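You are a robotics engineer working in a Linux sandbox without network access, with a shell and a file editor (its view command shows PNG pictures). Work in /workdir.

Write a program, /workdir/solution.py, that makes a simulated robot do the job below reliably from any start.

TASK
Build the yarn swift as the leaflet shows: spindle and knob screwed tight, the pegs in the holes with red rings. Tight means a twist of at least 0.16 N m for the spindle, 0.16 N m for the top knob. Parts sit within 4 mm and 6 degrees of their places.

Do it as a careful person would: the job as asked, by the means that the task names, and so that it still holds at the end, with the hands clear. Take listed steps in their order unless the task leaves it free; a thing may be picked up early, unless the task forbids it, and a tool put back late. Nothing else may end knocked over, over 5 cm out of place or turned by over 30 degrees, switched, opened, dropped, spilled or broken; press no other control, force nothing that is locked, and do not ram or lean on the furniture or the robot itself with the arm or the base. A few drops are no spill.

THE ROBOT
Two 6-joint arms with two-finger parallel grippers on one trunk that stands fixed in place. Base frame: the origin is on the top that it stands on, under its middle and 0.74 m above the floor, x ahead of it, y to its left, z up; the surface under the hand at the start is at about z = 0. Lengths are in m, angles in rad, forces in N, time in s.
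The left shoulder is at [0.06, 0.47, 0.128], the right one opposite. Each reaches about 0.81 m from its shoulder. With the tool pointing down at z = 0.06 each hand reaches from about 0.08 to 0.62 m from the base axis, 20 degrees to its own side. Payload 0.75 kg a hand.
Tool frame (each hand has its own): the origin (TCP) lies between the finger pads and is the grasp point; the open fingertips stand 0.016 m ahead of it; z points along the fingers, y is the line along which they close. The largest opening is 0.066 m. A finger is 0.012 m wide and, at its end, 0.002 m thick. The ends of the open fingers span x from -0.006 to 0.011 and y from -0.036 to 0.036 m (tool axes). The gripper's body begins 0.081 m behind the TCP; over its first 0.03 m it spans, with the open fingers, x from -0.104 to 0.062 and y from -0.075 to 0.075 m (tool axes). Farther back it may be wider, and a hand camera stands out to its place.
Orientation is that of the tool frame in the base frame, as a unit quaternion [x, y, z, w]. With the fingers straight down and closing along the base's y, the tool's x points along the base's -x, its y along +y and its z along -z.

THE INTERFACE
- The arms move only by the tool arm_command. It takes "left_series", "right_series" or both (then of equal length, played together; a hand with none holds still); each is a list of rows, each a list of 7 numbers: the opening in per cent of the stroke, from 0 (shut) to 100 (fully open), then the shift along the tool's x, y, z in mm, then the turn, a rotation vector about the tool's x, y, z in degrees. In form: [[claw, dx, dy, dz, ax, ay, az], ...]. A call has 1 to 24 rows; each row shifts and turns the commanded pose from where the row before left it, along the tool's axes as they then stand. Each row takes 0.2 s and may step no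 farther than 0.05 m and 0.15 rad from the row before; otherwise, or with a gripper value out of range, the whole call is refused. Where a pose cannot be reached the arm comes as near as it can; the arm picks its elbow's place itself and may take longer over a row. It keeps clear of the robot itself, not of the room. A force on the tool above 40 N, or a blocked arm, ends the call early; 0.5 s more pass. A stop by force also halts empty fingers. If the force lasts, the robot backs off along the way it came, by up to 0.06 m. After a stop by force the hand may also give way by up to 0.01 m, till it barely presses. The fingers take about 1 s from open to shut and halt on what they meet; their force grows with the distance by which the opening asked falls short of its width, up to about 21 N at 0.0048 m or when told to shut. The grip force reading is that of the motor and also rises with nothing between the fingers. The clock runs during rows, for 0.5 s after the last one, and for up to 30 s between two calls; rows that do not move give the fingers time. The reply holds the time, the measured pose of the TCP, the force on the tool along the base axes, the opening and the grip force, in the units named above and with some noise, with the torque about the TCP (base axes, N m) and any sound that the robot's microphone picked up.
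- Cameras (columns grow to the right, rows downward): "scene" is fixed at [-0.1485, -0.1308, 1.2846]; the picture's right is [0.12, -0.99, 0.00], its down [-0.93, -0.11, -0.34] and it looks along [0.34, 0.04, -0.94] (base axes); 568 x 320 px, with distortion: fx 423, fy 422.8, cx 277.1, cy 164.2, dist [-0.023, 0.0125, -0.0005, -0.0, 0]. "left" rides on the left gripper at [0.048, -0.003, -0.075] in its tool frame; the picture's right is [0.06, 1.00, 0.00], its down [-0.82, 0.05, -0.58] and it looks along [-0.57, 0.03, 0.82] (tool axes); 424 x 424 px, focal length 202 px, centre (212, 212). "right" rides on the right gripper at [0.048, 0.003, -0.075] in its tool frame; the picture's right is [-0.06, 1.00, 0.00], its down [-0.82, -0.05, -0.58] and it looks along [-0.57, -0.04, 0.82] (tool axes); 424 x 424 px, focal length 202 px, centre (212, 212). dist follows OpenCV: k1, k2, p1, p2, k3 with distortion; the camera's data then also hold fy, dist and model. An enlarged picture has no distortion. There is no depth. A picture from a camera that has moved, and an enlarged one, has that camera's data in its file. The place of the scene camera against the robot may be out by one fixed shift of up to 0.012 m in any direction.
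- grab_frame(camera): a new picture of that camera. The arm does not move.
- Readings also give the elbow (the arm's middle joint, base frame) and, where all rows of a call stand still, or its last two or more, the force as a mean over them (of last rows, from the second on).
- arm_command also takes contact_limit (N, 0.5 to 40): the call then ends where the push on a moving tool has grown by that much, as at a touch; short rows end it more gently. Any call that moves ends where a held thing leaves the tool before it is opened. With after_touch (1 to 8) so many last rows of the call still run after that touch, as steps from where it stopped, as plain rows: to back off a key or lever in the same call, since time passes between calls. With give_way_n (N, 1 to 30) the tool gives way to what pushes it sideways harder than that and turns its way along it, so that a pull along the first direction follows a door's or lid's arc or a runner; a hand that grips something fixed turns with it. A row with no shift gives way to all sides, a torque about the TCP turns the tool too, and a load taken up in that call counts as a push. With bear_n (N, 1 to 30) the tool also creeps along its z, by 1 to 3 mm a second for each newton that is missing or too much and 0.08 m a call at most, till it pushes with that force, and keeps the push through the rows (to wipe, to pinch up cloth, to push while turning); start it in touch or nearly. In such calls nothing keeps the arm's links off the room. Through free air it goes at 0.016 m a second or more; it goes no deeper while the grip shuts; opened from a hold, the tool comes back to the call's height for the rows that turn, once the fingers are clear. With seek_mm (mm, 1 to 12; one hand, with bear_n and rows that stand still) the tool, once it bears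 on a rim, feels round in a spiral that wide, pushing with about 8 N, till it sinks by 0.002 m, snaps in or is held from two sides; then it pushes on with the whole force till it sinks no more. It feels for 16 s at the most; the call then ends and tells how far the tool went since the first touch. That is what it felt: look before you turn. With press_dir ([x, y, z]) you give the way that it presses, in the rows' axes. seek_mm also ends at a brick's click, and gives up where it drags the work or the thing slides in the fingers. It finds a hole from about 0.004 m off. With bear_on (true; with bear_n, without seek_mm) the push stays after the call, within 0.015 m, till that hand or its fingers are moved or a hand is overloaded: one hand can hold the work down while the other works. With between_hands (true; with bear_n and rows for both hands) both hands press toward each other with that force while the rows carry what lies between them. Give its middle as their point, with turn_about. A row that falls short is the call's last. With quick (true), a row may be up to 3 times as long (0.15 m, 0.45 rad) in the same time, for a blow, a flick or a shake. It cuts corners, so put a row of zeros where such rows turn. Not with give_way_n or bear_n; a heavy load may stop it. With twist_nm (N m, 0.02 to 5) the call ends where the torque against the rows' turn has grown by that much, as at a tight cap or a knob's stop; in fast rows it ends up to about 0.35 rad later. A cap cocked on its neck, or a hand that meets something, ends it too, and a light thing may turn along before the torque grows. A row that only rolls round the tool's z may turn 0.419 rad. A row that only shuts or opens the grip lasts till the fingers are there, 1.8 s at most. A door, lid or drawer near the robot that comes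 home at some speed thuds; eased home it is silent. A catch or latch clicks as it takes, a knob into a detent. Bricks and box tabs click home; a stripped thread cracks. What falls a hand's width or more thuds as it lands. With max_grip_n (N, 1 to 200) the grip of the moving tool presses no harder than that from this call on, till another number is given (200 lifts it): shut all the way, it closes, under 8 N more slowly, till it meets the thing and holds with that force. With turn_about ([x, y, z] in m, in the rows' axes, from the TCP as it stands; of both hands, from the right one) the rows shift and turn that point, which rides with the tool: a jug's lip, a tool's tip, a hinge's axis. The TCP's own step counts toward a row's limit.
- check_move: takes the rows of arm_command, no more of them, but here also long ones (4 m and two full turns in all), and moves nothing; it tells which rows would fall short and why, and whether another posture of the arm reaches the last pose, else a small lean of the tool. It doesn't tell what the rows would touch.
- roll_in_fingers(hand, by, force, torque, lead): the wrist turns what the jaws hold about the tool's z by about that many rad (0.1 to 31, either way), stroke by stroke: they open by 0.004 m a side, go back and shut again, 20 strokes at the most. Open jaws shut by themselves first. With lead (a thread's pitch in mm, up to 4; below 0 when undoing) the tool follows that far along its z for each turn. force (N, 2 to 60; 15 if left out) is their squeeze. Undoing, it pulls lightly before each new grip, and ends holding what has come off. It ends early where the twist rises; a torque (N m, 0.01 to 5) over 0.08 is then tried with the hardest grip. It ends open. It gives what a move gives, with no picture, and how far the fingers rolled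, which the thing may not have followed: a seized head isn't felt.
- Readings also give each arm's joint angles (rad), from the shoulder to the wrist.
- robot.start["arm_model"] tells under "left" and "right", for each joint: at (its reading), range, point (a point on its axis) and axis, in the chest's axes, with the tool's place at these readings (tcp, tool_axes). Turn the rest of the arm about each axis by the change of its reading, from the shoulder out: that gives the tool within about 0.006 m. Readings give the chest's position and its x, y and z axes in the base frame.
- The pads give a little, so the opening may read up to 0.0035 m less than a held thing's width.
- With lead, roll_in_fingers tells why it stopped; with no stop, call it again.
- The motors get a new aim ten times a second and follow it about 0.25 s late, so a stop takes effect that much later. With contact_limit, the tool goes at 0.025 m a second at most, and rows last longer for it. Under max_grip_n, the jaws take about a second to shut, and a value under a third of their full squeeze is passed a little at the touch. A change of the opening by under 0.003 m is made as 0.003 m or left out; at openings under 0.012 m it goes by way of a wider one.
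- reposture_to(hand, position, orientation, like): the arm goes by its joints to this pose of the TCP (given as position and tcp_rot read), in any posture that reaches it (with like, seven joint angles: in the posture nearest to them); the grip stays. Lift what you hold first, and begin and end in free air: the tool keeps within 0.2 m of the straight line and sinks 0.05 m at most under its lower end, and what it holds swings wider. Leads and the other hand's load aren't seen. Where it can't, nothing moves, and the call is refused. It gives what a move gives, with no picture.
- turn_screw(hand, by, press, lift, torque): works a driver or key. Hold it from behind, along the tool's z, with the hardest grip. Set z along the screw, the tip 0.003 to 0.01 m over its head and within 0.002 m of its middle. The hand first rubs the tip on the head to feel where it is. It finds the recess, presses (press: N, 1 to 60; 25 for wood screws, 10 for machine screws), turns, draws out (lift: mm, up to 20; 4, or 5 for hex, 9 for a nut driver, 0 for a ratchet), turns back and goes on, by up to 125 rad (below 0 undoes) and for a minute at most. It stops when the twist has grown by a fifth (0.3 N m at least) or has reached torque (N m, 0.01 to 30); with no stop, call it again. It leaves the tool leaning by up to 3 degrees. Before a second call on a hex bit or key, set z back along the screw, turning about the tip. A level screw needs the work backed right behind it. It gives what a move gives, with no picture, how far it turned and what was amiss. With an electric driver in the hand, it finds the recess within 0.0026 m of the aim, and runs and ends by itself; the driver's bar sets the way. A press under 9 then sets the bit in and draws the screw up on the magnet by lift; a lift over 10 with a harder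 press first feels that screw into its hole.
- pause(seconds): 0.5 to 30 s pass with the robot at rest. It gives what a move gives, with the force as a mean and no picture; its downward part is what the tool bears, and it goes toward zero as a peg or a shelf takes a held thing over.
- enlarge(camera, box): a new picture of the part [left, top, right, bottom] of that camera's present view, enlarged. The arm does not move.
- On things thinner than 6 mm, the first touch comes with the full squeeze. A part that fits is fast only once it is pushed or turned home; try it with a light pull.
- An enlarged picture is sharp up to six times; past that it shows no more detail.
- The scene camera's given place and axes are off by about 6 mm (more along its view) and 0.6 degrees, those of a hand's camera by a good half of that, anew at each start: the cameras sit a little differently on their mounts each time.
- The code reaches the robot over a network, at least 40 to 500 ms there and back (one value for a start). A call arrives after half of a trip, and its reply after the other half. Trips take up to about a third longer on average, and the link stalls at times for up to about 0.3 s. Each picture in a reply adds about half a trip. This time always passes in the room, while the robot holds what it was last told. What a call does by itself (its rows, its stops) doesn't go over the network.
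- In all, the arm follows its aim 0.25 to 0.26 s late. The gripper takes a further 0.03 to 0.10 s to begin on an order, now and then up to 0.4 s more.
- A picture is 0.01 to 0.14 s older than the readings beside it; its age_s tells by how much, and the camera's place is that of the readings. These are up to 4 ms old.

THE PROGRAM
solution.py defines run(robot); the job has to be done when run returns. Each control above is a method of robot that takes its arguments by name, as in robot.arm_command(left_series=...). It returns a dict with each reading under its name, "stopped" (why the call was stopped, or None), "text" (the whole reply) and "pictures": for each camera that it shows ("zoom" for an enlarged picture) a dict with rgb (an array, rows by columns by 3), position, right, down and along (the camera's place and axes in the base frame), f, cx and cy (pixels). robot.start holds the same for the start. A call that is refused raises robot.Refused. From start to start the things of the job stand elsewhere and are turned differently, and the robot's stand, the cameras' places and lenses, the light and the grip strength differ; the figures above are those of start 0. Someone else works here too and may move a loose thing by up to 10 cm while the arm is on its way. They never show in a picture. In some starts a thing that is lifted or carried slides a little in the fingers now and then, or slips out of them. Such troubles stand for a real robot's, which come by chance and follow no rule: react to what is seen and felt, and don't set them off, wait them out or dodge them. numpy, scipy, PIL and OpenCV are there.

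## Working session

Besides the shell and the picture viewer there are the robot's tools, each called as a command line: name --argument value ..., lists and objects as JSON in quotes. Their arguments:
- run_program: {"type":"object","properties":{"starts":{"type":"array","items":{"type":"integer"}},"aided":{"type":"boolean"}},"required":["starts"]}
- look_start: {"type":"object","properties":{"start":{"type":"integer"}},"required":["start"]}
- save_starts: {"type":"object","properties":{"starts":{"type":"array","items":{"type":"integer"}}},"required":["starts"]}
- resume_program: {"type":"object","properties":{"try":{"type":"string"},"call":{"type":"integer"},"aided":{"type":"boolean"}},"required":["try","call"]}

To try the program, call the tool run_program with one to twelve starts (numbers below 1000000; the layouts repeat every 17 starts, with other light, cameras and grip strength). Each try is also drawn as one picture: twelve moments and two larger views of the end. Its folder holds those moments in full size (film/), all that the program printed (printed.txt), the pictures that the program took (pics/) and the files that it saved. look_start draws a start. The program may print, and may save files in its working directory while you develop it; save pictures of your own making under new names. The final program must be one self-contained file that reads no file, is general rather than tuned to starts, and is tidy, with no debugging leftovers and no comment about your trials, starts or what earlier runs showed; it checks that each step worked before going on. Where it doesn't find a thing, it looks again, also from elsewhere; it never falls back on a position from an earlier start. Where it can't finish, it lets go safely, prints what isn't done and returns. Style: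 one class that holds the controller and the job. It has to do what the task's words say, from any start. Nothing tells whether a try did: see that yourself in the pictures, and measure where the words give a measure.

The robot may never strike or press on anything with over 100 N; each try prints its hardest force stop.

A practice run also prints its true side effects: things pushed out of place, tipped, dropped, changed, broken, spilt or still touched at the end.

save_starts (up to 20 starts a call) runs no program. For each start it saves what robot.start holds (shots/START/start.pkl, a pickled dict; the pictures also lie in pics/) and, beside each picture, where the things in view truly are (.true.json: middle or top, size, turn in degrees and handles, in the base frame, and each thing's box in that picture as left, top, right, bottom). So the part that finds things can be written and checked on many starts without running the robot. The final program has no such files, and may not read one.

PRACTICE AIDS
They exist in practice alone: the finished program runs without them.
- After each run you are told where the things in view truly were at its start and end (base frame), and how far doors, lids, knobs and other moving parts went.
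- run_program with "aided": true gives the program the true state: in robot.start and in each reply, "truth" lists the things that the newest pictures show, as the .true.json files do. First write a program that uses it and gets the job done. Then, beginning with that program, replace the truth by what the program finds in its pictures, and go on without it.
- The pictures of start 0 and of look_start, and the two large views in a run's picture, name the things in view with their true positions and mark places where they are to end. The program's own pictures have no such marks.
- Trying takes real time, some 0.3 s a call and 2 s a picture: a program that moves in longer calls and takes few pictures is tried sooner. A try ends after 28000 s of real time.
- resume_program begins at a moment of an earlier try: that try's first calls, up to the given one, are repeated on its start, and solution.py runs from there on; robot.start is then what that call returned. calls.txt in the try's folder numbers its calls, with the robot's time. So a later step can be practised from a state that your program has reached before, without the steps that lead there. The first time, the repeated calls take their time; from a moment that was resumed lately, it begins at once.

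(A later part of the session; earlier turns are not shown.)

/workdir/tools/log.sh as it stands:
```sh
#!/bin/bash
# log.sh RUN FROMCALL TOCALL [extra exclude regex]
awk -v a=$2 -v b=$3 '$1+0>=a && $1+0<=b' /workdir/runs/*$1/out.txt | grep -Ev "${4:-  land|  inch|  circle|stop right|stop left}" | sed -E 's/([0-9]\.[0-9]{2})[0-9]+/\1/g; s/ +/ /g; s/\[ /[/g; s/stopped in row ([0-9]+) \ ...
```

run_program --starts '[119,120,121,122,124,125,126,127,129,131,133,134]'

```text
start 119: the program ran to its end; ended at 1592 s after 769 calls; force stops 0; side effects: none; picture: runs/038_start119/film.png
truly, at the start (base frame, m): swift foot middle [0.237, -0.147, 0.017], turned 88.0 degrees; thick washer middle [0.53, 0.14, 0.004], turned -84.0 degrees; pale arm middle [0.417, -0.111, 0.021], turned -86.0 degrees; dark arm middle [0.481, -0.106, 0.021], turned -86.0 degrees; yarn peg middle [0.304, 0.094, 0.061], turned 70.0 degrees; yarn peg middle [0.27, 0.0, 0.061], turned 70.0 degrees; yarn peg middle [0.244, -0.303, 0.061], turned 115.0 degrees; yarn peg middle [0.287, -0.394, 0.061], turned 115.0 degrees; spindle middle [0.253, 0.215, 0.015], turned -112.0 degrees; top knob middle [0.389, -0.392, 0.012], turned -100.0 degrees; spindle rack middle [0.287, 0.047, 0.012], turned -110.0 degrees; arm rest middle [0.449, -0.108, 0.006], turned -86.0 degrees; peg holder middle [0.266, -0.349, 0.012], turned -65.0 degrees; leaflet middle [0.638, -0.136, 0.133], turned -87.0 degrees; eye white middle [0.298, 0.429, 0.006], turned -90.0 degrees; lid frame middle [0.413, 0.455, 0.015], turned -90.0 degrees
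truly, at the end (base frame, m): swift foot middle [0.247, -0.165, 0.017], turned 23.0 degrees; thick washer middle [0.246, -0.166, 0.06], turned -129.0 degrees; pale arm middle [0.247, -0.165, 0.073], turned -107.0 degrees; dark arm middle [0.246, -0.165, 0.073], turned -17.0 degrees; yarn peg middle [0.291, -0.022, 0.119], turned 75.0 degrees; yarn peg middle [0.103, -0.121, 0.119], turned -1.0 degrees; yarn peg middle [0.39, -0.21, 0.119], turned -28.0 degrees; yarn peg middle [0.202, -0.308, 0.119], turned 154.0 degrees; spindle middle [0.247, -0.165, 0.059], turned -123.0 degrees; top knob middle [0.247, -0.165, 0.095], turned 80.0 degrees; iris middle [0.298, 0.53, 0.006], turned 90.0 degrees; eye white middle [0.298, 0.429, 0.006], turned -90.0 degrees; peg holder middle [0.265, -0.349, 0.012], turned -65.0 degrees; lid frame middle [0.413, 0.455, 0.015], turned -90.0 degrees; frame rest middle [0.413, 0.455, 0.005], turned -90.0 degrees; thumb nut middle [0.503, 0.56, 0.006], turned 90.0 degrees

start 120: the program ran to its end; ended at 1699 s after 797 calls; force stops 0; side effects: none; picture: runs/038_start120/film.png
truly, at the start (base frame, m): swift foot middle [0.269, -0.144, 0.017], turned -108.0 degrees; thick washer middle [0.099, -0.085, 0.004], turned 175.0 degrees; pale arm middle [0.426, -0.11, 0.021], turned -93.0 degrees; dark arm middle [0.487, -0.342, 0.016], turned 91.0 degrees; yarn peg middle [0.297, 0.117, 0.061], turned 99.0 degrees; yarn peg middle [0.313, 0.018, 0.061], turned 99.0 degrees; yarn peg middle [0.258, -0.303, 0.061], turned 114.0 degrees; yarn peg middle [0.298, -0.395, 0.061], turned 114.0 degrees; spindle middle [0.406, 0.176, 0.015], turned 12.0 degrees; top knob middle [0.369, -0.433, 0.012], turned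 13.0 degrees; spindle rack middle [0.305, 0.067, 0.012], turned -81.0 degrees; peg holder middle [0.278, -0.349, 0.012], turned -66.0 degrees; arm rest middle [0.457, -0.111, 0.006], turned -93.0 degrees; leaflet middle [0.632, -0.158, 0.133], turned -92.0 degrees
truly, at the end (base frame, m): swift foot middle [0.266, -0.169, 0.017], turned -136.0 degrees; thick washer middle [0.267, -0.169, 0.06], turned -115.0 degrees; pale arm middle [0.266, -0.169, 0.073], turned 127.0 degrees; dark arm middle [0.266, -0.169, 0.073], turned 39.0 degrees; yarn peg middle [0.149, -0.263, 0.119], turned 140.0 degrees; yarn peg middle [0.383, -0.076, 0.119], turned 95.0 degrees; yarn peg middle [0.357, -0.289, 0.119], turned 98.0 degrees; yarn peg middle [0.175, -0.051, 0.119], turned -132.0 degrees; spindle middle [0.266, -0.169, 0.059], turned -95.0 degrees; top knob middle [0.266, -0.169, 0.095], turned -135.0 degrees; iris middle [0.298, 0.53, 0.006], turned 90.0 degrees; eye white middle [0.298, 0.429, 0.006], turned -90.0 degrees; lid frame middle [0.413, 0.455, 0.015], turned -90.0 degrees; peg holder middle [0.277, -0.349, 0.012], turned -67.0 degrees; frame rest middle [0.413, 0.455, 0.005], turned -90.0 degrees; oval plate middle [0.346, 0.73, 0.026], turned -90.0 degrees
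While putting on the pale arm: the pale arm does not go into its place

start 121: the program ran to its end; ended at 1868 s after 812 calls; force stops 0; side effects: none; picture: runs/038_start121/film.png
truly, at the start (base frame, m): swift foot middle [0.221, -0.179, 0.017], turned -176.0 degrees; thick washer middle [0.439, 0.036, 0.004], turned -97.0 degrees; pale arm middle [0.412, -0.023, 0.015], turned 85.0 degrees; dark arm middle [0.503, -0.112, 0.021], turned -93.0 degrees; yarn peg middle [0.288, 0.047, 0.061], turned 107.0 degrees; yarn peg middle [0.317, -0.049, 0.061], turned 107.0 degrees; yarn peg middle [0.34, -0.317, 0.061], turned 74.0 degrees; yarn peg middle [0.313, -0.413, 0.061], turned 74.0 degrees; spindle middle [0.308, 0.179, 0.015], turned -179.0 degrees; top knob middle [0.414, -0.49, 0.012], turned 30.0 degrees; spindle rack middle [0.303, -0.001, 0.012], turned -73.0 degrees; peg holder middle [0.327, -0.365, 0.012], turned -106.0 degrees; arm rest middle [0.471, -0.111, 0.006], turned -93.0 degrees; leaflet middle [0.649, -0.146, 0.133], turned -91.0 degrees; eye white middle [0.298, 0.429, 0.006], turned -90.0 degrees; lid frame middle [0.413, 0.455, 0.015], turned -90.0 degrees
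truly, at the end (base frame, m): swift foot middle [0.228, -0.197, 0.017], turned 125.0 degrees; pale arm middle [0.228, -0.198, 0.073], turned 85.0 degrees; dark arm middle [0.228, -0.198, 0.073], turned -5.0 degrees; yarn peg middle [0.079, -0.185, 0.119], turned -16.0 degrees; yarn peg middle [0.377, -0.21, 0.119], turned 74.0 degrees; yarn peg middle [0.215, -0.347, 0.119], turned 6.0 degrees; yarn peg middle [0.241, -0.048, 0.119], turned 164.0 degrees; spindle middle [0.228, -0.197, 0.059], turned 154.0 degrees; top knob middle [0.228, -0.197, 0.095], turned -120.0 degrees; iris middle [0.298, 0.53, 0.006], turned 90.0 degrees; eye white middle [0.298, 0.429, 0.006], turned -90.0 degrees; lid frame middle [0.413, 0.455, 0.015], turned -90.0 degrees; peg holder middle [0.326, -0.365, 0.012], turned -105.0 degrees; frame rest middle [0.413, 0.455, 0.005], turned -90.0 degrees; oval plate middle [0.346, 0.73, 0.026], turned -90.0 degrees; thumb nut middle [0.503, 0.5, 0.006], turned 90.0 degrees
While putting on the spindle: the spindle is no longer where it was

start 122: the program ran to its end; ended at 3141 s after 1417 calls; force stops 0; side effects: none; picture: runs/038_start122/film.png
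truly, at the start (base frame, m): swift foot middle [0.199, -0.082, 0.017], turned -98.0 degrees; thick washer middle [0.413, 0.193, 0.004], turned 162.0 degrees; pale arm middle [0.322, -0.142, 0.021], turned -92.0 degrees; dark arm middle [0.386, -0.145, 0.021], turned -92.0 degrees; yarn peg middle [0.121, 0.148, 0.061], turned 111.0 degrees; yarn peg middle [0.157, 0.055, 0.061], turned 111.0 degrees; yarn peg middle [0.228, -0.22, 0.061], turned 93.0 degrees; yarn peg middle [0.232, -0.32, 0.061], turned 93.0 degrees; spindle middle [0.136, 0.278, 0.015], turned 35.0 degrees; top knob middle [0.141, -0.213, 0.012], turned -96.0 degrees; arm rest middle [0.354, -0.144, 0.006], turned -92.0 degrees; peg holder middle [0.23, -0.27, 0.012], turned -87.0 degrees; leaflet middle [0.546, -0.073, 0.133], turned -92.0 degrees; spindle rack middle [0.139, 0.101, 0.012], turned -69.0 degrees
truly, at the end (base frame, m): swift foot middle [0.256, 0.539, 0.034], turned -9.0 degrees; thick washer middle [0.253, 0.539, 0.077], turned -154.0 degrees; pale arm middle [0.322, -0.142, 0.021], turned -92.0 degrees; dark arm middle [0.386, -0.145, 0.021], turned -92.0 degrees; yarn peg middle [0.121, 0.148, 0.061], turned 111.0 degrees; yarn peg middle [0.157, 0.055, 0.061], turned 111.0 degrees; yarn peg middle [0.228, -0.22, 0.061], turned 93.0 degrees; yarn peg middle [0.232, -0.32, 0.061], turned 93.0 degrees; spindle middle [0.253, 0.539, 0.076], turned 61.0 degrees; top knob middle [0.141, -0.213, 0.012], turned -96.0 degrees; lid frame middle [0.316, 0.557, 0.016], turned -91.0 degrees; frame rest middle [0.319, 0.555, 0.005], turned -91.0 degrees; eye white middle [0.189, 0.528, 0.006], turned -90.0 degrees; iris middle [0.198, 0.63, 0.006], turned 90.0 degrees; thumb nut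 middle [0.403, 0.6, 0.006], turned 90.0 degrees; thumb nut middle [0.403, 0.66, 0.006], turned 90.0 degrees
While putting on the washer: the washer slipped out of the left hand
While putting on the washer: the swift can't be made out
While putting on the washer: the swift can't be made out
While putting on the washer: the swift can't be made out
While putting on the washer: the swift can't be made out
While putting on the washer: the swift can't be made out
While putting on the washer: the swift can't be made out
While putting on the washer: the swift can't be made out
While putting on the washer: the swift can't be made out

start 124: the program ran to its end; ended at 1620 s after 777 calls; force stops 0; side effects: none; picture: runs/038_start124/film.png
truly, at the start (base frame, m): swift foot middle [0.27, -0.147, 0.017], turned -121.0 degrees; thick washer middle [0.247, 0.202, 0.004], turned -102.0 degrees; pale arm middle [0.449, -0.144, 0.021], turned -91.0 degrees; dark arm middle [0.513, -0.145, 0.021], turned -91.0 degrees; yarn peg middle [0.318, 0.115, 0.061], turned 104.0 degrees; yarn peg middle [0.342, 0.018, 0.061], turned 104.0 degrees; yarn peg middle [0.302, -0.34, 0.061], turned 80.0 degrees; yarn peg middle [0.285, -0.438, 0.061], turned 80.0 degrees; spindle middle [0.443, 0.182, 0.015], turned -88.0 degrees; top knob middle [0.18, -0.526, 0.012], turned 132.0 degrees; spindle rack middle [0.33, 0.066, 0.012], turned -76.0 degrees; arm rest middle [0.481, -0.144, 0.006], turned -91.0 degrees; peg holder middle [0.294, -0.389, 0.012], turned -100.0 degrees; leaflet middle [0.645, -0.15, 0.133], turned -90.0 degrees; eye white middle [0.298, 0.429, 0.006], turned -90.0 degrees
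truly, at the end (base frame, m): swift foot middle [0.272, -0.163, 0.017], turned -129.0 degrees; thick washer middle [0.273, -0.163, 0.06], turned -9.0 degrees; pale arm middle [0.272, -0.163, 0.073], turned -120.0 degrees; dark arm middle [0.273, -0.163, 0.073], turned -30.0 degrees; yarn peg middle [0.402, -0.238, 0.119], turned 80.0 degrees; yarn peg middle [0.143, -0.089, 0.119], turned 41.0 degrees; yarn peg middle [0.198, -0.294, 0.119], turned 105.0 degrees; yarn peg middle [0.347, -0.033, 0.119], turned 137.0 degrees; spindle middle [0.272, -0.163, 0.059], turned -63.0 degrees; top knob middle [0.272, -0.163, 0.095], turned 1.0 degrees; iris middle [0.298, 0.53, 0.006], turned 90.0 degrees; eye white middle [0.298, 0.429, 0.006], turned -90.0 degrees; peg holder middle [0.291, -0.386, 0.012], turned -101.0 degrees; lid frame middle [0.413, 0.455, 0.015], turned -90.0 degrees; frame rest middle [0.413, 0.455, 0.005], turned -90.0 degrees; thumb nut middle [0.503, 0.56, 0.006], turned 90.0 degrees

start 125: the program ran to its end; ended at 1611 s after 764 calls; force stops 0; side effects: none; picture: runs/038_start125/film.png
truly, at the start (base frame, m): swift foot middle [0.234, -0.088, 0.017], turned -93.0 degrees; thick washer middle [0.535, 0.091, 0.004], turned 118.0 degrees; pale arm middle [0.358, -0.064, 0.021], turned -92.0 degrees; dark arm middle [0.422, -0.066, 0.021], turned -92.0 degrees; yarn peg middle [0.187, 0.191, 0.061], turned 101.0 degrees; yarn peg middle [0.206, 0.093, 0.061], turned 101.0 degrees; yarn peg middle [0.21, -0.269, 0.061], turned 113.0 degrees; yarn peg middle [0.248, -0.361, 0.061], turned 113.0 degrees; spindle middle [0.361, 0.175, 0.015], turned -104.0 degrees; top knob middle [0.368, -0.418, 0.012],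 turned -24.0 degrees; arm rest middle [0.39, -0.065, 0.006], turned -92.0 degrees; spindle rack middle [0.197, 0.142, 0.012], turned -79.0 degrees; peg holder middle [0.229, -0.315, 0.012], turned -67.0 degrees; leaflet middle [0.586, -0.223, 0.133], turned -92.0 degrees
truly, at the end (base frame, m): swift foot middle [0.244, -0.101, 0.017], turned -118.0 degrees; pale arm middle [0.245, -0.102, 0.073], turned 163.0 degrees; dark arm middle [0.244, -0.102, 0.073], turned 73.0 degrees; yarn peg middle [0.288, 0.042, 0.119], turned 108.0 degrees; yarn peg middle [0.101, -0.057, 0.119], turned 137.0 degrees; yarn peg middle [0.2, -0.245, 0.119], turned 114.0 degrees; yarn peg middle [0.388, -0.146, 0.119], turned 129.0 degrees; spindle middle [0.244, -0.101, 0.059], turned -75.0 degrees; top knob middle [0.244, -0.101, 0.095], turned 179.0 degrees; iris middle [0.248, 0.58, 0.006], turned 90.0 degrees; eye white middle [0.248, 0.479, 0.006], turned -90.0 degrees; lid frame middle [0.363, 0.505, 0.015], turned -90.0 degrees; frame rest middle [0.363, 0.505, 0.005], turned -90.0 degrees; thumb nut middle [0.453, 0.55, 0.006], turned 90.0 degrees; thumb nut middle [0.453, 0.61, 0.006], turned 90.0 degrees; peg holder middle [0.229, -0.319, 0.012], turned -67.0 degrees

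start 126: the program ran to its end; ended at 1710 s after 777 calls; force stops 0; side effects: none; picture: runs/038_start126/film.png
truly, at the start (base frame, m): swift foot middle [0.188, -0.125, 0.017], turned 165.0 degrees; thick washer middle [0.279, 0.287, 0.004], turned 112.0 degrees; pale arm middle [0.398, -0.111, 0.021], turned -91.0 degrees; dark arm middle [0.462, -0.112, 0.021], turned -91.0 degrees; yarn peg middle [0.287, 0.157, 0.061], turned 106.0 degrees; yarn peg middle [0.315, 0.061, 0.061], turned 106.0 degrees; yarn peg middle [0.302, -0.291, 0.061], turned 95.0 degrees; yarn peg middle [0.311, -0.391, 0.061], turned 95.0 degrees; spindle middle [0.3, 0.002, 0.015], turned -9.0 degrees; top knob middle [0.223, -0.329, 0.012], turned 34.0 degrees; spindle rack middle [0.301, 0.109, 0.012], turned -74.0 degrees; peg holder middle [0.307, -0.341, 0.012], turned -85.0 degrees; arm rest middle [0.43, -0.111, 0.006], turned -91.0 degrees; leaflet middle [0.595, -0.1, 0.133], turned -90.0 degrees
truly, at the end (base frame, m): swift foot middle [0.199, -0.139, 0.017], turned 143.0 degrees; thick washer middle [0.198, -0.139, 0.06], turned -138.0 degrees; pale arm middle [0.199, -0.139, 0.073], turned -101.0 degrees; dark arm middle [0.199, -0.139, 0.073], turned -11.0 degrees; yarn peg middle [0.228, 0.008, 0.119], turned -51.0 degrees; yarn peg middle [0.051, -0.11, 0.119], turned 135.0 degrees; yarn peg middle [0.169, -0.286, 0.119], turned 118.0 degrees; yarn peg middle [0.346, -0.169, 0.119], turned 133.0 degrees; spindle middle [0.199, -0.139, 0.059], turned -75.0 degrees; top knob middle [0.199, -0.139, 0.095], turned 108.0 degrees; iris middle [0.248, 0.58, 0.006], turned 90.0 degrees; eye white middle [0.248, 0.479, 0.006], turned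 -90.0 degrees; lid frame middle [0.363, 0.505, 0.015], turned -90.0 degrees; frame rest middle [0.363, 0.505, 0.005], turned -90.0 degrees; peg holder middle [0.306, -0.341, 0.012], turned -85.0 degrees; thumb nut middle [0.453, 0.55, 0.006], turned 90.0 degrees

start 127: the program ran to its end; ended at 1672 s after 759 calls; force stops 0; side effects: none; picture: runs/038_start127/film.png
truly, at the start (base frame, m): swift foot middle [0.314, -0.141, 0.017], turned 175.0 degrees; thick washer middle [0.165, -0.046, 0.004], turned -35.0 degrees; pale arm middle [0.438, -0.134, 0.021], turned -89.0 degrees; dark arm middle [0.502, -0.134, 0.021], turned -89.0 degrees; yarn peg middle [0.344, 0.118, 0.061], turned 91.0 degrees; yarn peg middle [0.345, 0.018, 0.061], turned 91.0 degrees; yarn peg middle [0.269, -0.268, 0.061], turned 91.0 degrees; yarn peg middle [0.272, -0.368, 0.061], turned 91.0 degrees; spindle middle [0.302, 0.225, 0.015], turned -44.0 degrees; top knob middle [0.456, -0.383, 0.012], turned 104.0 degrees; spindle rack middle [0.344, 0.068, 0.012], turned -89.0 degrees; peg holder middle [0.27, -0.318, 0.012], turned -89.0 degrees; arm rest middle [0.47, -0.134, 0.006], turned -89.0 degrees; leaflet middle [0.641, -0.14, 0.133], turned -91.0 degrees; eye white middle [0.298, 0.429, 0.006], turned -90.0 degrees; lid frame middle [0.413, 0.455, 0.015], turned -90.0 degrees
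truly, at the end (base frame, m): swift foot middle [0.319, -0.162, 0.017], turned -178.0 degrees; thick washer middle [0.319, -0.162, 0.06], turned 23.0 degrees; pale arm middle [0.319, -0.161, 0.073], turned -65.0 degrees; dark arm middle [0.319, -0.161, 0.073], turned 25.0 degrees; yarn peg middle [0.183, -0.225, 0.119], turned 99.0 degrees; yarn peg middle [0.454, -0.098, 0.119], turned 84.0 degrees; yarn peg middle [0.255, -0.026, 0.119], turned 103.0 degrees; yarn peg middle [0.383, -0.297, 0.119], turned 93.0 degrees; spindle middle [0.319, -0.162, 0.059], turned -64.0 degrees; top knob middle [0.319, -0.162, 0.095], turned -48.0 degrees; iris middle [0.298, 0.53, 0.006], turned 90.0 degrees; eye white middle [0.298, 0.429, 0.006], turned -90.0 degrees; lid frame middle [0.413, 0.455, 0.015], turned -90.0 degrees; frame rest middle [0.413, 0.455, 0.005], turned -90.0 degrees; oval plate middle [0.346, 0.73, 0.026], turned -90.0 degrees; peg holder middle [0.27, -0.318, 0.012], turned -89.0 degrees

start 129: the program ran to its end; ended at 3111 s after 1262 calls; force stops 0; side effects: none; picture: runs/038_start129/film.png
truly, at the start (base frame, m): swift foot middle [0.162, -0.055, 0.017], turned -73.0 degrees; thick washer middle [0.373, 0.206, 0.004], turned 163.0 degrees; pale arm middle [0.339, -0.043, 0.021], turned -91.0 degrees; dark arm middle [0.403, -0.044, 0.021], turned -91.0 degrees; yarn peg middle [0.251, 0.214, 0.061], turned 96.0 degrees; yarn peg middle [0.263, 0.114, 0.061], turned 96.0 degrees; yarn peg middle [0.231, -0.236, 0.061], turned 85.0 degrees; spindle middle [0.195, 0.235, 0.015], turned 137.0 degrees; top knob middle [0.084, -0.265, 0.012], turned -113.0 degrees; spindle rack middle [0.257, 0.164, 0.012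], turned -84.0 degrees; arm rest middle [0.371, -0.044, 0.006], turned -91.0 degrees; leaflet middle [0.541, -0.053, 0.133], turned -89.0 degrees; peg holder middle [0.227, -0.286, 0.012], turned -95.0 degrees
truly, at the end (base frame, m): swift foot middle [0.182, -0.065, 0.017], turned -97.0 degrees; pale arm middle [0.182, -0.065, 0.073], turned 130.0 degrees; dark arm middle [0.182, -0.065, 0.073], turned 39.0 degrees; yarn peg middle [0.086, 0.05, 0.119], turned -15.0 degrees; yarn peg middle [0.298, 0.03, 0.119], turned 73.0 degrees; yarn peg middle [0.066, -0.16, 0.119], turned -161.0 degrees; yarn peg middle [0.278, -0.18, 0.119], turned 95.0 degrees; spindle middle [0.182, -0.065, 0.059], turned 101.0 degrees; top knob middle [0.182, -0.065, 0.095], turned 107.0 degrees; lid frame middle [0.313, 0.555, 0.015], turned -90.0 degrees; frame rest middle [0.313, 0.555, 0.005], turned -90.0 degrees; eye white middle [0.198, 0.529, 0.006], turned -90.0 degrees; iris middle [0.198, 0.63, 0.006], turned 90.0 degrees; peg holder middle [0.225, -0.287, 0.012], turned -94.0 degrees; oval plate middle [0.246, 0.83, 0.026], turned -90.0 degrees; leaflet middle [0.545, 0.83, 0.133], turned -90.0 degrees
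While putting on the spindle: the place of the spindle was out of reach
While putting on the spindle: the place of the spindle was out of reach

start 131: the program ran to its end; ended at 2265 s after 1074 calls; force stops 0; side effects: none; picture: runs/038_start131/film.png
truly, at the start (base frame, m): swift foot middle [0.178, -0.056, 0.017], turned 95.0 degrees; thick washer middle [0.38, 0.304, 0.004], turned 21.0 degrees; pale arm middle [0.329, -0.011, 0.021], turned -92.0 degrees; dark arm middle [0.393, -0.013, 0.021], turned -92.0 degrees; yarn peg middle [0.205, 0.253, 0.061], turned 91.0 degrees; yarn peg middle [0.206, 0.153, 0.061], turned 91.0 degrees; yarn peg middle [0.163, -0.241, 0.061], turned 106.0 degrees; yarn peg middle [0.19, -0.337, 0.061], turned 106.0 degrees; spindle middle [0.112, 0.155, 0.015], turned 155.0 degrees; top knob middle [0.263, -0.274, 0.012], turned 36.0 degrees; arm rest middle [0.361, -0.012, 0.006], turned -92.0 degrees; leaflet middle [0.549, -0.051, 0.133], turned -90.0 degrees; peg holder middle [0.177, -0.289, 0.012], turned -74.0 degrees; spindle rack middle [0.205, 0.203, 0.012], turned -89.0 degrees
truly, at the end (base frame, m): swift foot middle [0.182, -0.065, 0.017], turned 93.0 degrees; thick washer middle [0.182, -0.065, 0.06], turned 93.0 degrees; pale arm middle [0.182, -0.065, 0.073], turned 51.0 degrees; dark arm middle [0.182, -0.065, 0.073], turned -39.0 degrees; yarn peg middle [0.277, 0.051, 0.119], turned 129.0 degrees; yarn peg middle [0.066, 0.029, 0.119], turned 105.0 degrees; yarn peg middle [0.087, -0.181, 0.119], turned 62.0 degrees; yarn peg middle [0.299, -0.16, 0.119], turned 107.0 degrees; spindle middle [0.182, -0.065, 0.059], turned -58.0 degrees; top knob middle [0.182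, -0.065, 0.095], turned -159.0 degrees; lid frame middle [0.313, 0.555, 0.015], turned -90.0 degrees; frame rest middle [0.313, 0.555, 0.005], turned -90.0 degrees; eye white middle [0.198, 0.529, 0.006], turned -90.0 degrees; iris middle [0.198, 0.63, 0.006], turned 90.0 degrees; thumb nut middle [0.403, 0.6, 0.006], turned 90.0 degrees; thumb nut middle [0.403, 0.66, 0.006], turned 90.0 degrees
While tightening the spindle: the spindle slipped out of the right hand

start 133: the program ran to its end; ended at 2170 s after 924 calls; force stops 0; side effects: none; picture: runs/038_start133/film.png
truly, at the start (base frame, m): swift foot middle [0.196, -0.1, 0.017], turned -76.0 degrees; pale arm middle [0.369, -0.12, 0.021], turned -87.0 degrees; dark arm middle [0.47, -0.046, 0.015], turned -87.0 degrees; yarn peg middle [0.288, 0.16, 0.061], turned 90.0 degrees; yarn peg middle [0.288, 0.06, 0.061], turned 90.0 degrees; yarn peg middle [0.293, -0.276, 0.061], turned 90.0 degrees; yarn peg middle [0.292, -0.376, 0.061], turned 90.0 degrees; spindle middle [0.214, 0.082, 0.015], turned -153.0 degrees; top knob middle [0.082, -0.237, 0.012], turned -12.0 degrees; spindle rack middle [0.288, 0.11, 0.012], turned -90.0 degrees; arm rest middle [0.401, -0.118, 0.006], turned -87.0 degrees; peg holder middle [0.293, -0.326, 0.012], turned -90.0 degrees; leaflet middle [0.596, -0.104, 0.133], turned -89.0 degrees
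truly, at the end (base frame, m): swift foot middle [0.198, -0.127, 0.017], turned -90.0 degrees; pale arm middle [0.198, -0.127, 0.073], turned -157.0 degrees; dark arm middle [0.198, -0.127, 0.073], turned -67.0 degrees; yarn peg middle [0.139, 0.011, 0.119], turned -11.0 degrees; yarn peg middle [0.336, -0.069, 0.119], turned 78.0 degrees; yarn peg middle [0.257, -0.265, 0.119], turned 79.0 degrees; yarn peg middle [0.06, -0.186, 0.119], turned -144.0 degrees; spindle middle [0.198, -0.127, 0.059], turned -100.0 degrees; top knob middle [0.198, -0.127, 0.095], turned 2.0 degrees; iris middle [0.248, 0.58, 0.006], turned 90.0 degrees; lid frame middle [0.363, 0.505, 0.015], turned -90.0 degrees; eye white middle [0.248, 0.479, 0.006], turned -90.0 degrees; frame rest middle [0.363, 0.505, 0.005], turned -90.0 degrees; peg holder middle [0.291, -0.329, 0.012], turned -91.0 degrees; oval plate middle [0.296, 0.78, 0.026], turned -90.0 degrees
While putting on the spindle: the spindle swung round in the fingers
While putting on the spindle: the thread of the spindle does not catch

start 134: the program ran to its end; ended at 3168 s after 1286 calls; force stops 0; side effects: none; picture: runs/038_start134/film.png
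truly, at the start (base frame, m): swift foot middle [0.243, -0.271, 0.017], turned -157.0 degrees; thick washer middle [0.304, 0.178, 0.004], turned 71.0 degrees; pale arm middle [0.428, -0.31, 0.021], turned -98.0 degrees; dark arm middle [0.492, -0.318, 0.021], turned -98.0 degrees; yarn peg middle [0.237, 0.017, 0.061], turned 112.0 degrees; yarn peg middle [0.274, -0.076, 0.061], turned 112.0 degrees; yarn peg middle [0.316, -0.429, 0.061], turned 86.0 degrees; yarn peg middle [0.309, -0.528, 0.061], turned 86.0 degrees; spindle middle [0.415, 0.131, 0.015], turned 2.0 degrees; top knob middle [0.19, -0.589, 0.012], turned -79.0 degrees; lid frame middle [0.413, 0.355, 0.015], turned -90.0 degrees; iris middle [0.298, 0.43, 0.006], turned 90.0 degrees; thumb nut middle [0.503, 0.46, 0.006], turned 90.0 degrees; frame rest middle [0.413, 0.355, 0.005], turned -90.0 degrees; thumb nut middle [0.503, 0.4, 0.006], turned 90.0 degrees; oval plate middle [0.346, 0.63, 0.026], turned -90.0 degrees
truly, at the end (base frame, m): swift foot middle [0.238, -0.284, 0.017], turned -172.0 degrees; thick washer middle [0.304, 0.178, 0.004], turned 71.0 degrees; pale arm middle [0.358, 0.004, 0.009], turned 91.0 degrees; dark arm middle [0.138, 0.038, 0.009], turned -104.0 degrees; yarn peg middle [0.237, 0.017, 0.061], turned 112.0 degrees; yarn peg middle [0.274, -0.076, 0.061], turned 112.0 degrees; yarn peg middle [0.316, -0.429, 0.061], turned 86.0 degrees; yarn peg middle [0.309, -0.528, 0.061], turned 86.0 degrees; spindle middle [0.238, -0.284, 0.059], turned 57.0 degrees; top knob middle [0.19, -0.589, 0.012], turned -79.0 degrees; spindle rack middle [0.256, -0.03, 0.012], turned -68.0 degrees; oval plate middle [0.346, 0.63, 0.026], turned -90.0 degrees; iris middle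 [0.298, 0.43, 0.006], turned 90.0 degrees; arm rest middle [0.459, -0.314, 0.006], turned -98.0 degrees; eye white middle [0.298, 0.329, 0.006], turned -90.0 degrees; lid frame middle [0.413, 0.355, 0.015], turned -90.0 degrees
While putting on the spindle: the spindle swung round in the fingers
While putting on the washer: the washer is nowhere to be seen
While putting on the washer: the washer is nowhere to be seen
While putting on the washer: the pale arm slipped out of the right hand
While putting on the washer: the washer is nowhere to be seen
While putting on the washer: the washer is nowhere to be seen
While putting on the washer: the washer is nowhere to be seen
```

```bash
cd /workdir; grep "=====\|TROUBLE\|EXC" runs/038_start122/out.txt | cut -c1-120 | head -12; tools/log.sh 038_start122 200 480 "inch|land|stroke|reached|gap|lower" | cut -c1-120 | head -70
```

```text
0 0 ===== finding the parts real 0 cpu 0
62 124 ===== putting on the spindle real 267 cpu 22
118 288 ===== tightening the spindle real 535 cpu 30
208 508 ===== putting on the washer real 916 cpu 37
243 582 TROUBLE the washer slipped out of the left hand
246 588 ===== putting on the washer real 1020 cpu 42
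394 909 TROUBLE the swift can't be made out
394 909 ===== putting on the washer real 1399 cpu 61
540 1227 TROUBLE the swift can't be made out
540 1227 ===== putting on the washer real 1732 cpu 78
686 1546 TROUBLE the swift can't be made out
686 1546 ===== putting on the washer real 2040 cpu 94
208 508 ===== putting on the washer real 916 cpu 37
213 516 swift 0.63 [-3.2 -0.33 0.3 -0. ]
221 538 detect washer 0.82 [409.1 192.6 1.7 0.2 0.6]
221 538 way washer left left 1.5
224 547 last look washer 0.82 [0.14 0.04 -0.13 0.02 0.14 0.01]
230 559 in hand washer 0.7 [-0.61 0.03 1.08 -0.11 0.23 0.05]
234 564 in hand washer 0.67 [-0.58 0.04 1. -0.25 0.21 0.11]
234 564 sight 0.7 [0.87 -2.64 -0.21] [0.19 0.43 -0.03]
243 582 TROUBLE the washer slipped out of the left hand
246 588 ===== putting on the washer real 1020 cpu 42
252 607 swift 0.02 [1.84 0.06 3.06 0. ]
252 607 swift 0.17 [153.75 37.3 4.08 0. ]
256 616 swift 0.01 [1.73 0.21 2.96 0. ]
265 639 swift 0.16 [156.92 31.8 3.46 0. ]
269 649 swift 0.02 [0.12 -0.9 2.61 0. ]
330 772 swift 0.2 [150.83 34.7 0.81 0. ]
335 792 swift 0.02 [0.64 -0.9 2.54 0. ]
394 909 swift 0.2 [150.67 33.4 3.01 0. ]
394 909 TROUBLE the swift can't be made out
394 909 ===== putting on the washer real 1399 cpu 61
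399 928 swift 0.01 [2.49 -0.69 2.88 0. ]
399 928 swift 0.17 [146.27 88.65 4.8 0. ]
403 937 swift 0.01 [2.52 -0.35 3.3 0. ]
412 960 swift 0.17 [156.92 15.78 2.59 0. ]
416 970 swift 0.01 [-0.07 0.12 2.26 0. ]
476 1092 swift 0.21 [150.81 36.26 0.71 0. ]
```

```bash
cd /workdir && tools/log.sh 038_start134 0 64 | cut -c1-150;  grep "=====\|TROUBLE\|EXC" runs/038_start134/out.txt | cut -c1-120 | head -20; grep "washer" runs/038_start134/out.txt | grep detect | head -30
```

```text
0 0 ===== finding the parts real 0 cpu 0
62 113 calibration 29 4472 3788 [[6. -2.2 0.6 -53.1 17.4 -78.2 -2.7 -1.4 -2. 5.2 4. 1. ]
 [-24.3 3.6 -8.2 24.4 -41. -10.9 2.2 1.6 1.5 2.1 -0.6 -1. ]]
62 113 detect foot 0.72 [241. -274.9 17.3 4.2 0.2]
62 113 detect pale arm 0.72 [425.6 -315.9 21.2 81.7 0.9]
62 113 detect dark arm 0.64 [488.7 -325.3 21.3 81.7 0.4]
62 113 detect rack 0.56 [256.2 -33.5 12. 110.9 0.9]
62 113 detect peg 0.46 [273.9 -80.8 60.4 104.8 1.2]
62 113 detect peg 0.5 [239.8 14.4 60.6 111.4 0.5]
62 113 detect rack 0.73 [308. -483.2 11.9 85.4 0.9]
62 113 detect peg 0.66 [303.6 -533.4 60.9 80.7 0.3]
62 113 detect peg 0.66 [312.1 -433.6 60.9 85.1 0.4]
62 113 detect spindle 0.53 [419. 125.8 15. 91.2 89.4]
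62 113 detect knob 0.54 [183.8 -592.8 8.5 -5.1 1.2]
62 113 detect washer 0.23 [307.8 328.9 9.3 2.3 4.9]
62 113 ===== putting on the spindle real 277 cpu 30
0 0 ===== finding the parts real 0 cpu 0
62 113 ===== putting on the spindle real 277 cpu 30
86 200 TROUBLE the spindle swung round in the fingers
87 205 ===== putting on the spindle real 394 cpu 39
172 432 ===== tightening the spindle real 801 cpu 83
263 644 ===== putting on the washer real 1083 cpu 90
402 974 TROUBLE the washer is nowhere to be seen
402 974 ===== putting on the washer real 1461 cpu 163
615 1481 TROUBLE the washer is nowhere to be seen
615 1481 ===== putting on the washer real 2014 cpu 244
745 1822 TROUBLE the pale arm slipped out of the right hand
745 1822 ===== putting on the washer real 2419 cpu 311
884 2145 TROUBLE the washer is nowhere to be seen
884 2145 ===== putting on the washer real 2832 cpu 377
1030 2507 TROUBLE the washer is nowhere to be seen
1030 2507 ===== putting on the washer real 3299 cpu 451
1286 3167 TROUBLE the washer is nowhere to be seen
1286 3167 ===== putting on the washer real 4116 cpu 563
62 113 detect washer 0.23 [307.8 328.9   9.3   2.3   4.9]
329 766 detect washer 0.36 [ 544.2 -254.4   15.8   88.6   52. ]
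329 766 detect washer 0.36 [ 544.2 -254.4   15.8   88.6   52. ]
339 821 detect washer 0.09 [ 464.1 -277.2   14.1 -101.1   89.3]
371 894 detect washer 0.33 [ 552.5 -240.4    4.4   87.4   51.7]
402 974 detect washer 0.22 [ 547.2 -334.8    9.7   89.8   47.4]
465 1094 detect washer 0.39 [ 81.9 199.3   6.4   1.5   7.8]
466 1110 detect washer 0.0 False
472 1126 detect washer 0.28 [292.1 325.4  15.1  99.6  90.4]
533 1246 detect washer 0.23 [304.3 327.2   8.8  -1.8   8.2]
533 1246 detect washer 0.23 [304.3 327.2   8.8  -1.8   8.2]
541 1287 detect washer 0.26 [309.5 175.9   5.7   3.4   3. ]
576 1369 detect washer 0.25 [482.8 -55.3   7.6  87.   38.2]
615 1481 detect washer 0.33 [308.2 175.5   4.9   0.    3.2]
679 1605 detect washer 0.32 [ 543.4 -263.6   16.3   88.1   51.7]
679 1605 detect washer 0.32 [ 543.4 -263.6   16.3   88.1   51.7]
689 1660 detect washer 0.32 [ 571.4 -479.3   14.1  -35.2   72.3]
729 1776 detect washer 0.34 [310.2 175.    6.    0.1   1.5]
809 1939 detect washer 0.23 [307.1 329.5   4.6   0.1   5. ]
809 1939 detect washer 0.23 [307.1 329.5   4.6   0.1   5. ]
817 1986 detect washer 0.33 [511.7 399.2   8.6  97.7  37. ]
850 2066 detect washer 0.06 [302.8 -62.4  13.6 -65.8  91.5]
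884 2145 detect washer 0.15 [548.1 -58.3  14.7  51.4  68.8]
947 2263 detect washer 0.26 [305.6 325.    7.6  -0.2   2.7]
947 2263 detect washer 0.26 [305.6 325.    7.6  -0.2   2.7]
955 2310 detect washer 0.33 [ 225.9 -280.1   91.7    4.1   10.1]
994 2404 detect washer 0.23 [309.9 175.1   6.1   0.1   1.4]
1030 2507 detect washer 0.35 [308.3 175.5   5.2   0.2   3.7]
1094 2630 detect washer 0.31 [ 543.3 -256.3   16.6   90.2   51.9]
1094 2630 detect washer 0.31 [ 543.3 -256.3   16.6   90.2   51.9]
```

```bash
cd /workdir && grep -E "^(23[0-9]|24[0-9]) " runs/038_start122/replies.txt | cut -c1-330; tools/log.sh 038_start122 230 247 "zzz"; ls runs/038_start122/film; tools/py - <<'E'
from PIL import Image
im=Image.open('/workdir/runs/038_start122/film.png'); print(im.size); im.thumbnail((1400,1400)); im.save('/workdir/view/b.png')
E
```

```text
230 enlarge None ['3.72 times; it has an f, cx and cy of its own']
231 arm_command 564.5 ('left', [0.1997, -0.094, 0.1514], [-2.0, 5.8, -1.4], [-0.02, -0.04, 0.07], 0.0286) []
232 enlarge None ['3.07 times; it has an f, cx and cy of its own']
233 enlarge None ['1.27 times; it has an f, cx and cy of its own']
234 enlarge None ['3.72 times; it has an f, cx and cy of its own']
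235 arm_command 569.8 ('left', [0.2026, -0.0909, 0.1207], [1.1, -0.9, 1.1], [0.1, -0.01, -0.01], 0.0286) []
236 arm_command 572.5 ('left', [0.2006, -0.0891, 0.1167], [-0.8, -1.3, 0.8], [0.05, 0.01, 0.01], 0.0286) []
237 arm_command 573.8 ('left', [0.2003, -0.0895, 0.1117], [-0.3, -1.5, 0.8], [0.07, -0.05, 0.01], 0.0286) []
238 arm_command 575.3 ('left', [0.2006, -0.09, 0.1077], [-0.5, 0.6, 1.6], [0.05, 0.0, -0.02], 0.0286) []
239 arm_command 576.8 ('left', [0.2005, -0.0897, 0.1035], [0.0, -0.3, 1.8], [0.1, 0.03, 0.03], 0.0286) []
240 arm_command 578.4 ('left', [0.201, -0.0894, 0.0992], [-0.4, -0.1, 1.1], [0.07, 0.01, 0.06], 0.0286) []
241 arm_command 579.7 ('left', [0.2012, -0.0896, 0.0948], [0.1, -0.7, 0.6], [0.04, -0.01, 0.04], 0.0286) []
242 arm_command 581.2 ('left', [0.2008, -0.0893, 0.0896], [0.0, 0.2, 1.8], [0.09, -0.02, 0.03], 0.0184) []
243 arm_command 582.5 ('left', [0.2007, -0.0894, 0.0895], [0.1, 1.4, 10.2], [0.18, 0.08, 0.02], 0.0086) []
244 arm_command 583.8 ('left', [0.2007, -0.0893, 0.0895], [-0.8, -1.2, -1.8], [-0.21, -0.03, 0.05], 0.0086) []
245 arm_command 585.5 ('left', [0.2015, -0.0876, 0.0893], [-0.8, 1.4, -0.3], [0.0, -0.03, 0.01], 0.009) []
246 arm_command 587.8 ('left', [0.2201, -0.0638, 0.1265], [0.1, 1.0, -7.7], [-0.05, -0.07, 0.01], 0.0086) []
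247 arm_command 594.0 ('left', [0.3219, 0.5064, 0.3132], [3.7, -0.1, -2.4], [-0.01, -0.09, -0.05], 0.0086) []
248 arm_command 596.3 ('left', [0.2703, 0.5423, 0.2821], [2.4, 0.4, -3.3], [-0.02, 0.05, -0.04], 0.0086) []
249 arm_command 601.7 ('right', [0.287, -0.0909, 0.1189], [-2.4, -4.1, 0.1], [-0.02, 0.02, 0.08], 0.0659) []
230 559 in hand washer 0.7 [-0.61 0.03 1.08 -0.11 0.23 0.05]
234 564 in hand washer 0.67 [-0.58 0.04 1. -0.25 0.21 0.11]
234 564 sight 0.7 [0.87 -2.64 -0.21] [0.19 0.43 -0.03]
235 570 land [2.18 -1.94 5.6 ]
236 572 land [-0.02 -0.03 1.69]
243 582 TROUBLE the washer slipped out of the left hand
246 588 ===== putting on the washer real 1020 cpu 42
00_0s.png
01_52s.png
02_161s.png
03_262s.png
04_516s.png
05_787s.png
06_1088s.png
07_1345s.png
08_1839s.png
09_2264s.png
10_2934s.png
11_3141s.png
(1280, 1000)
```

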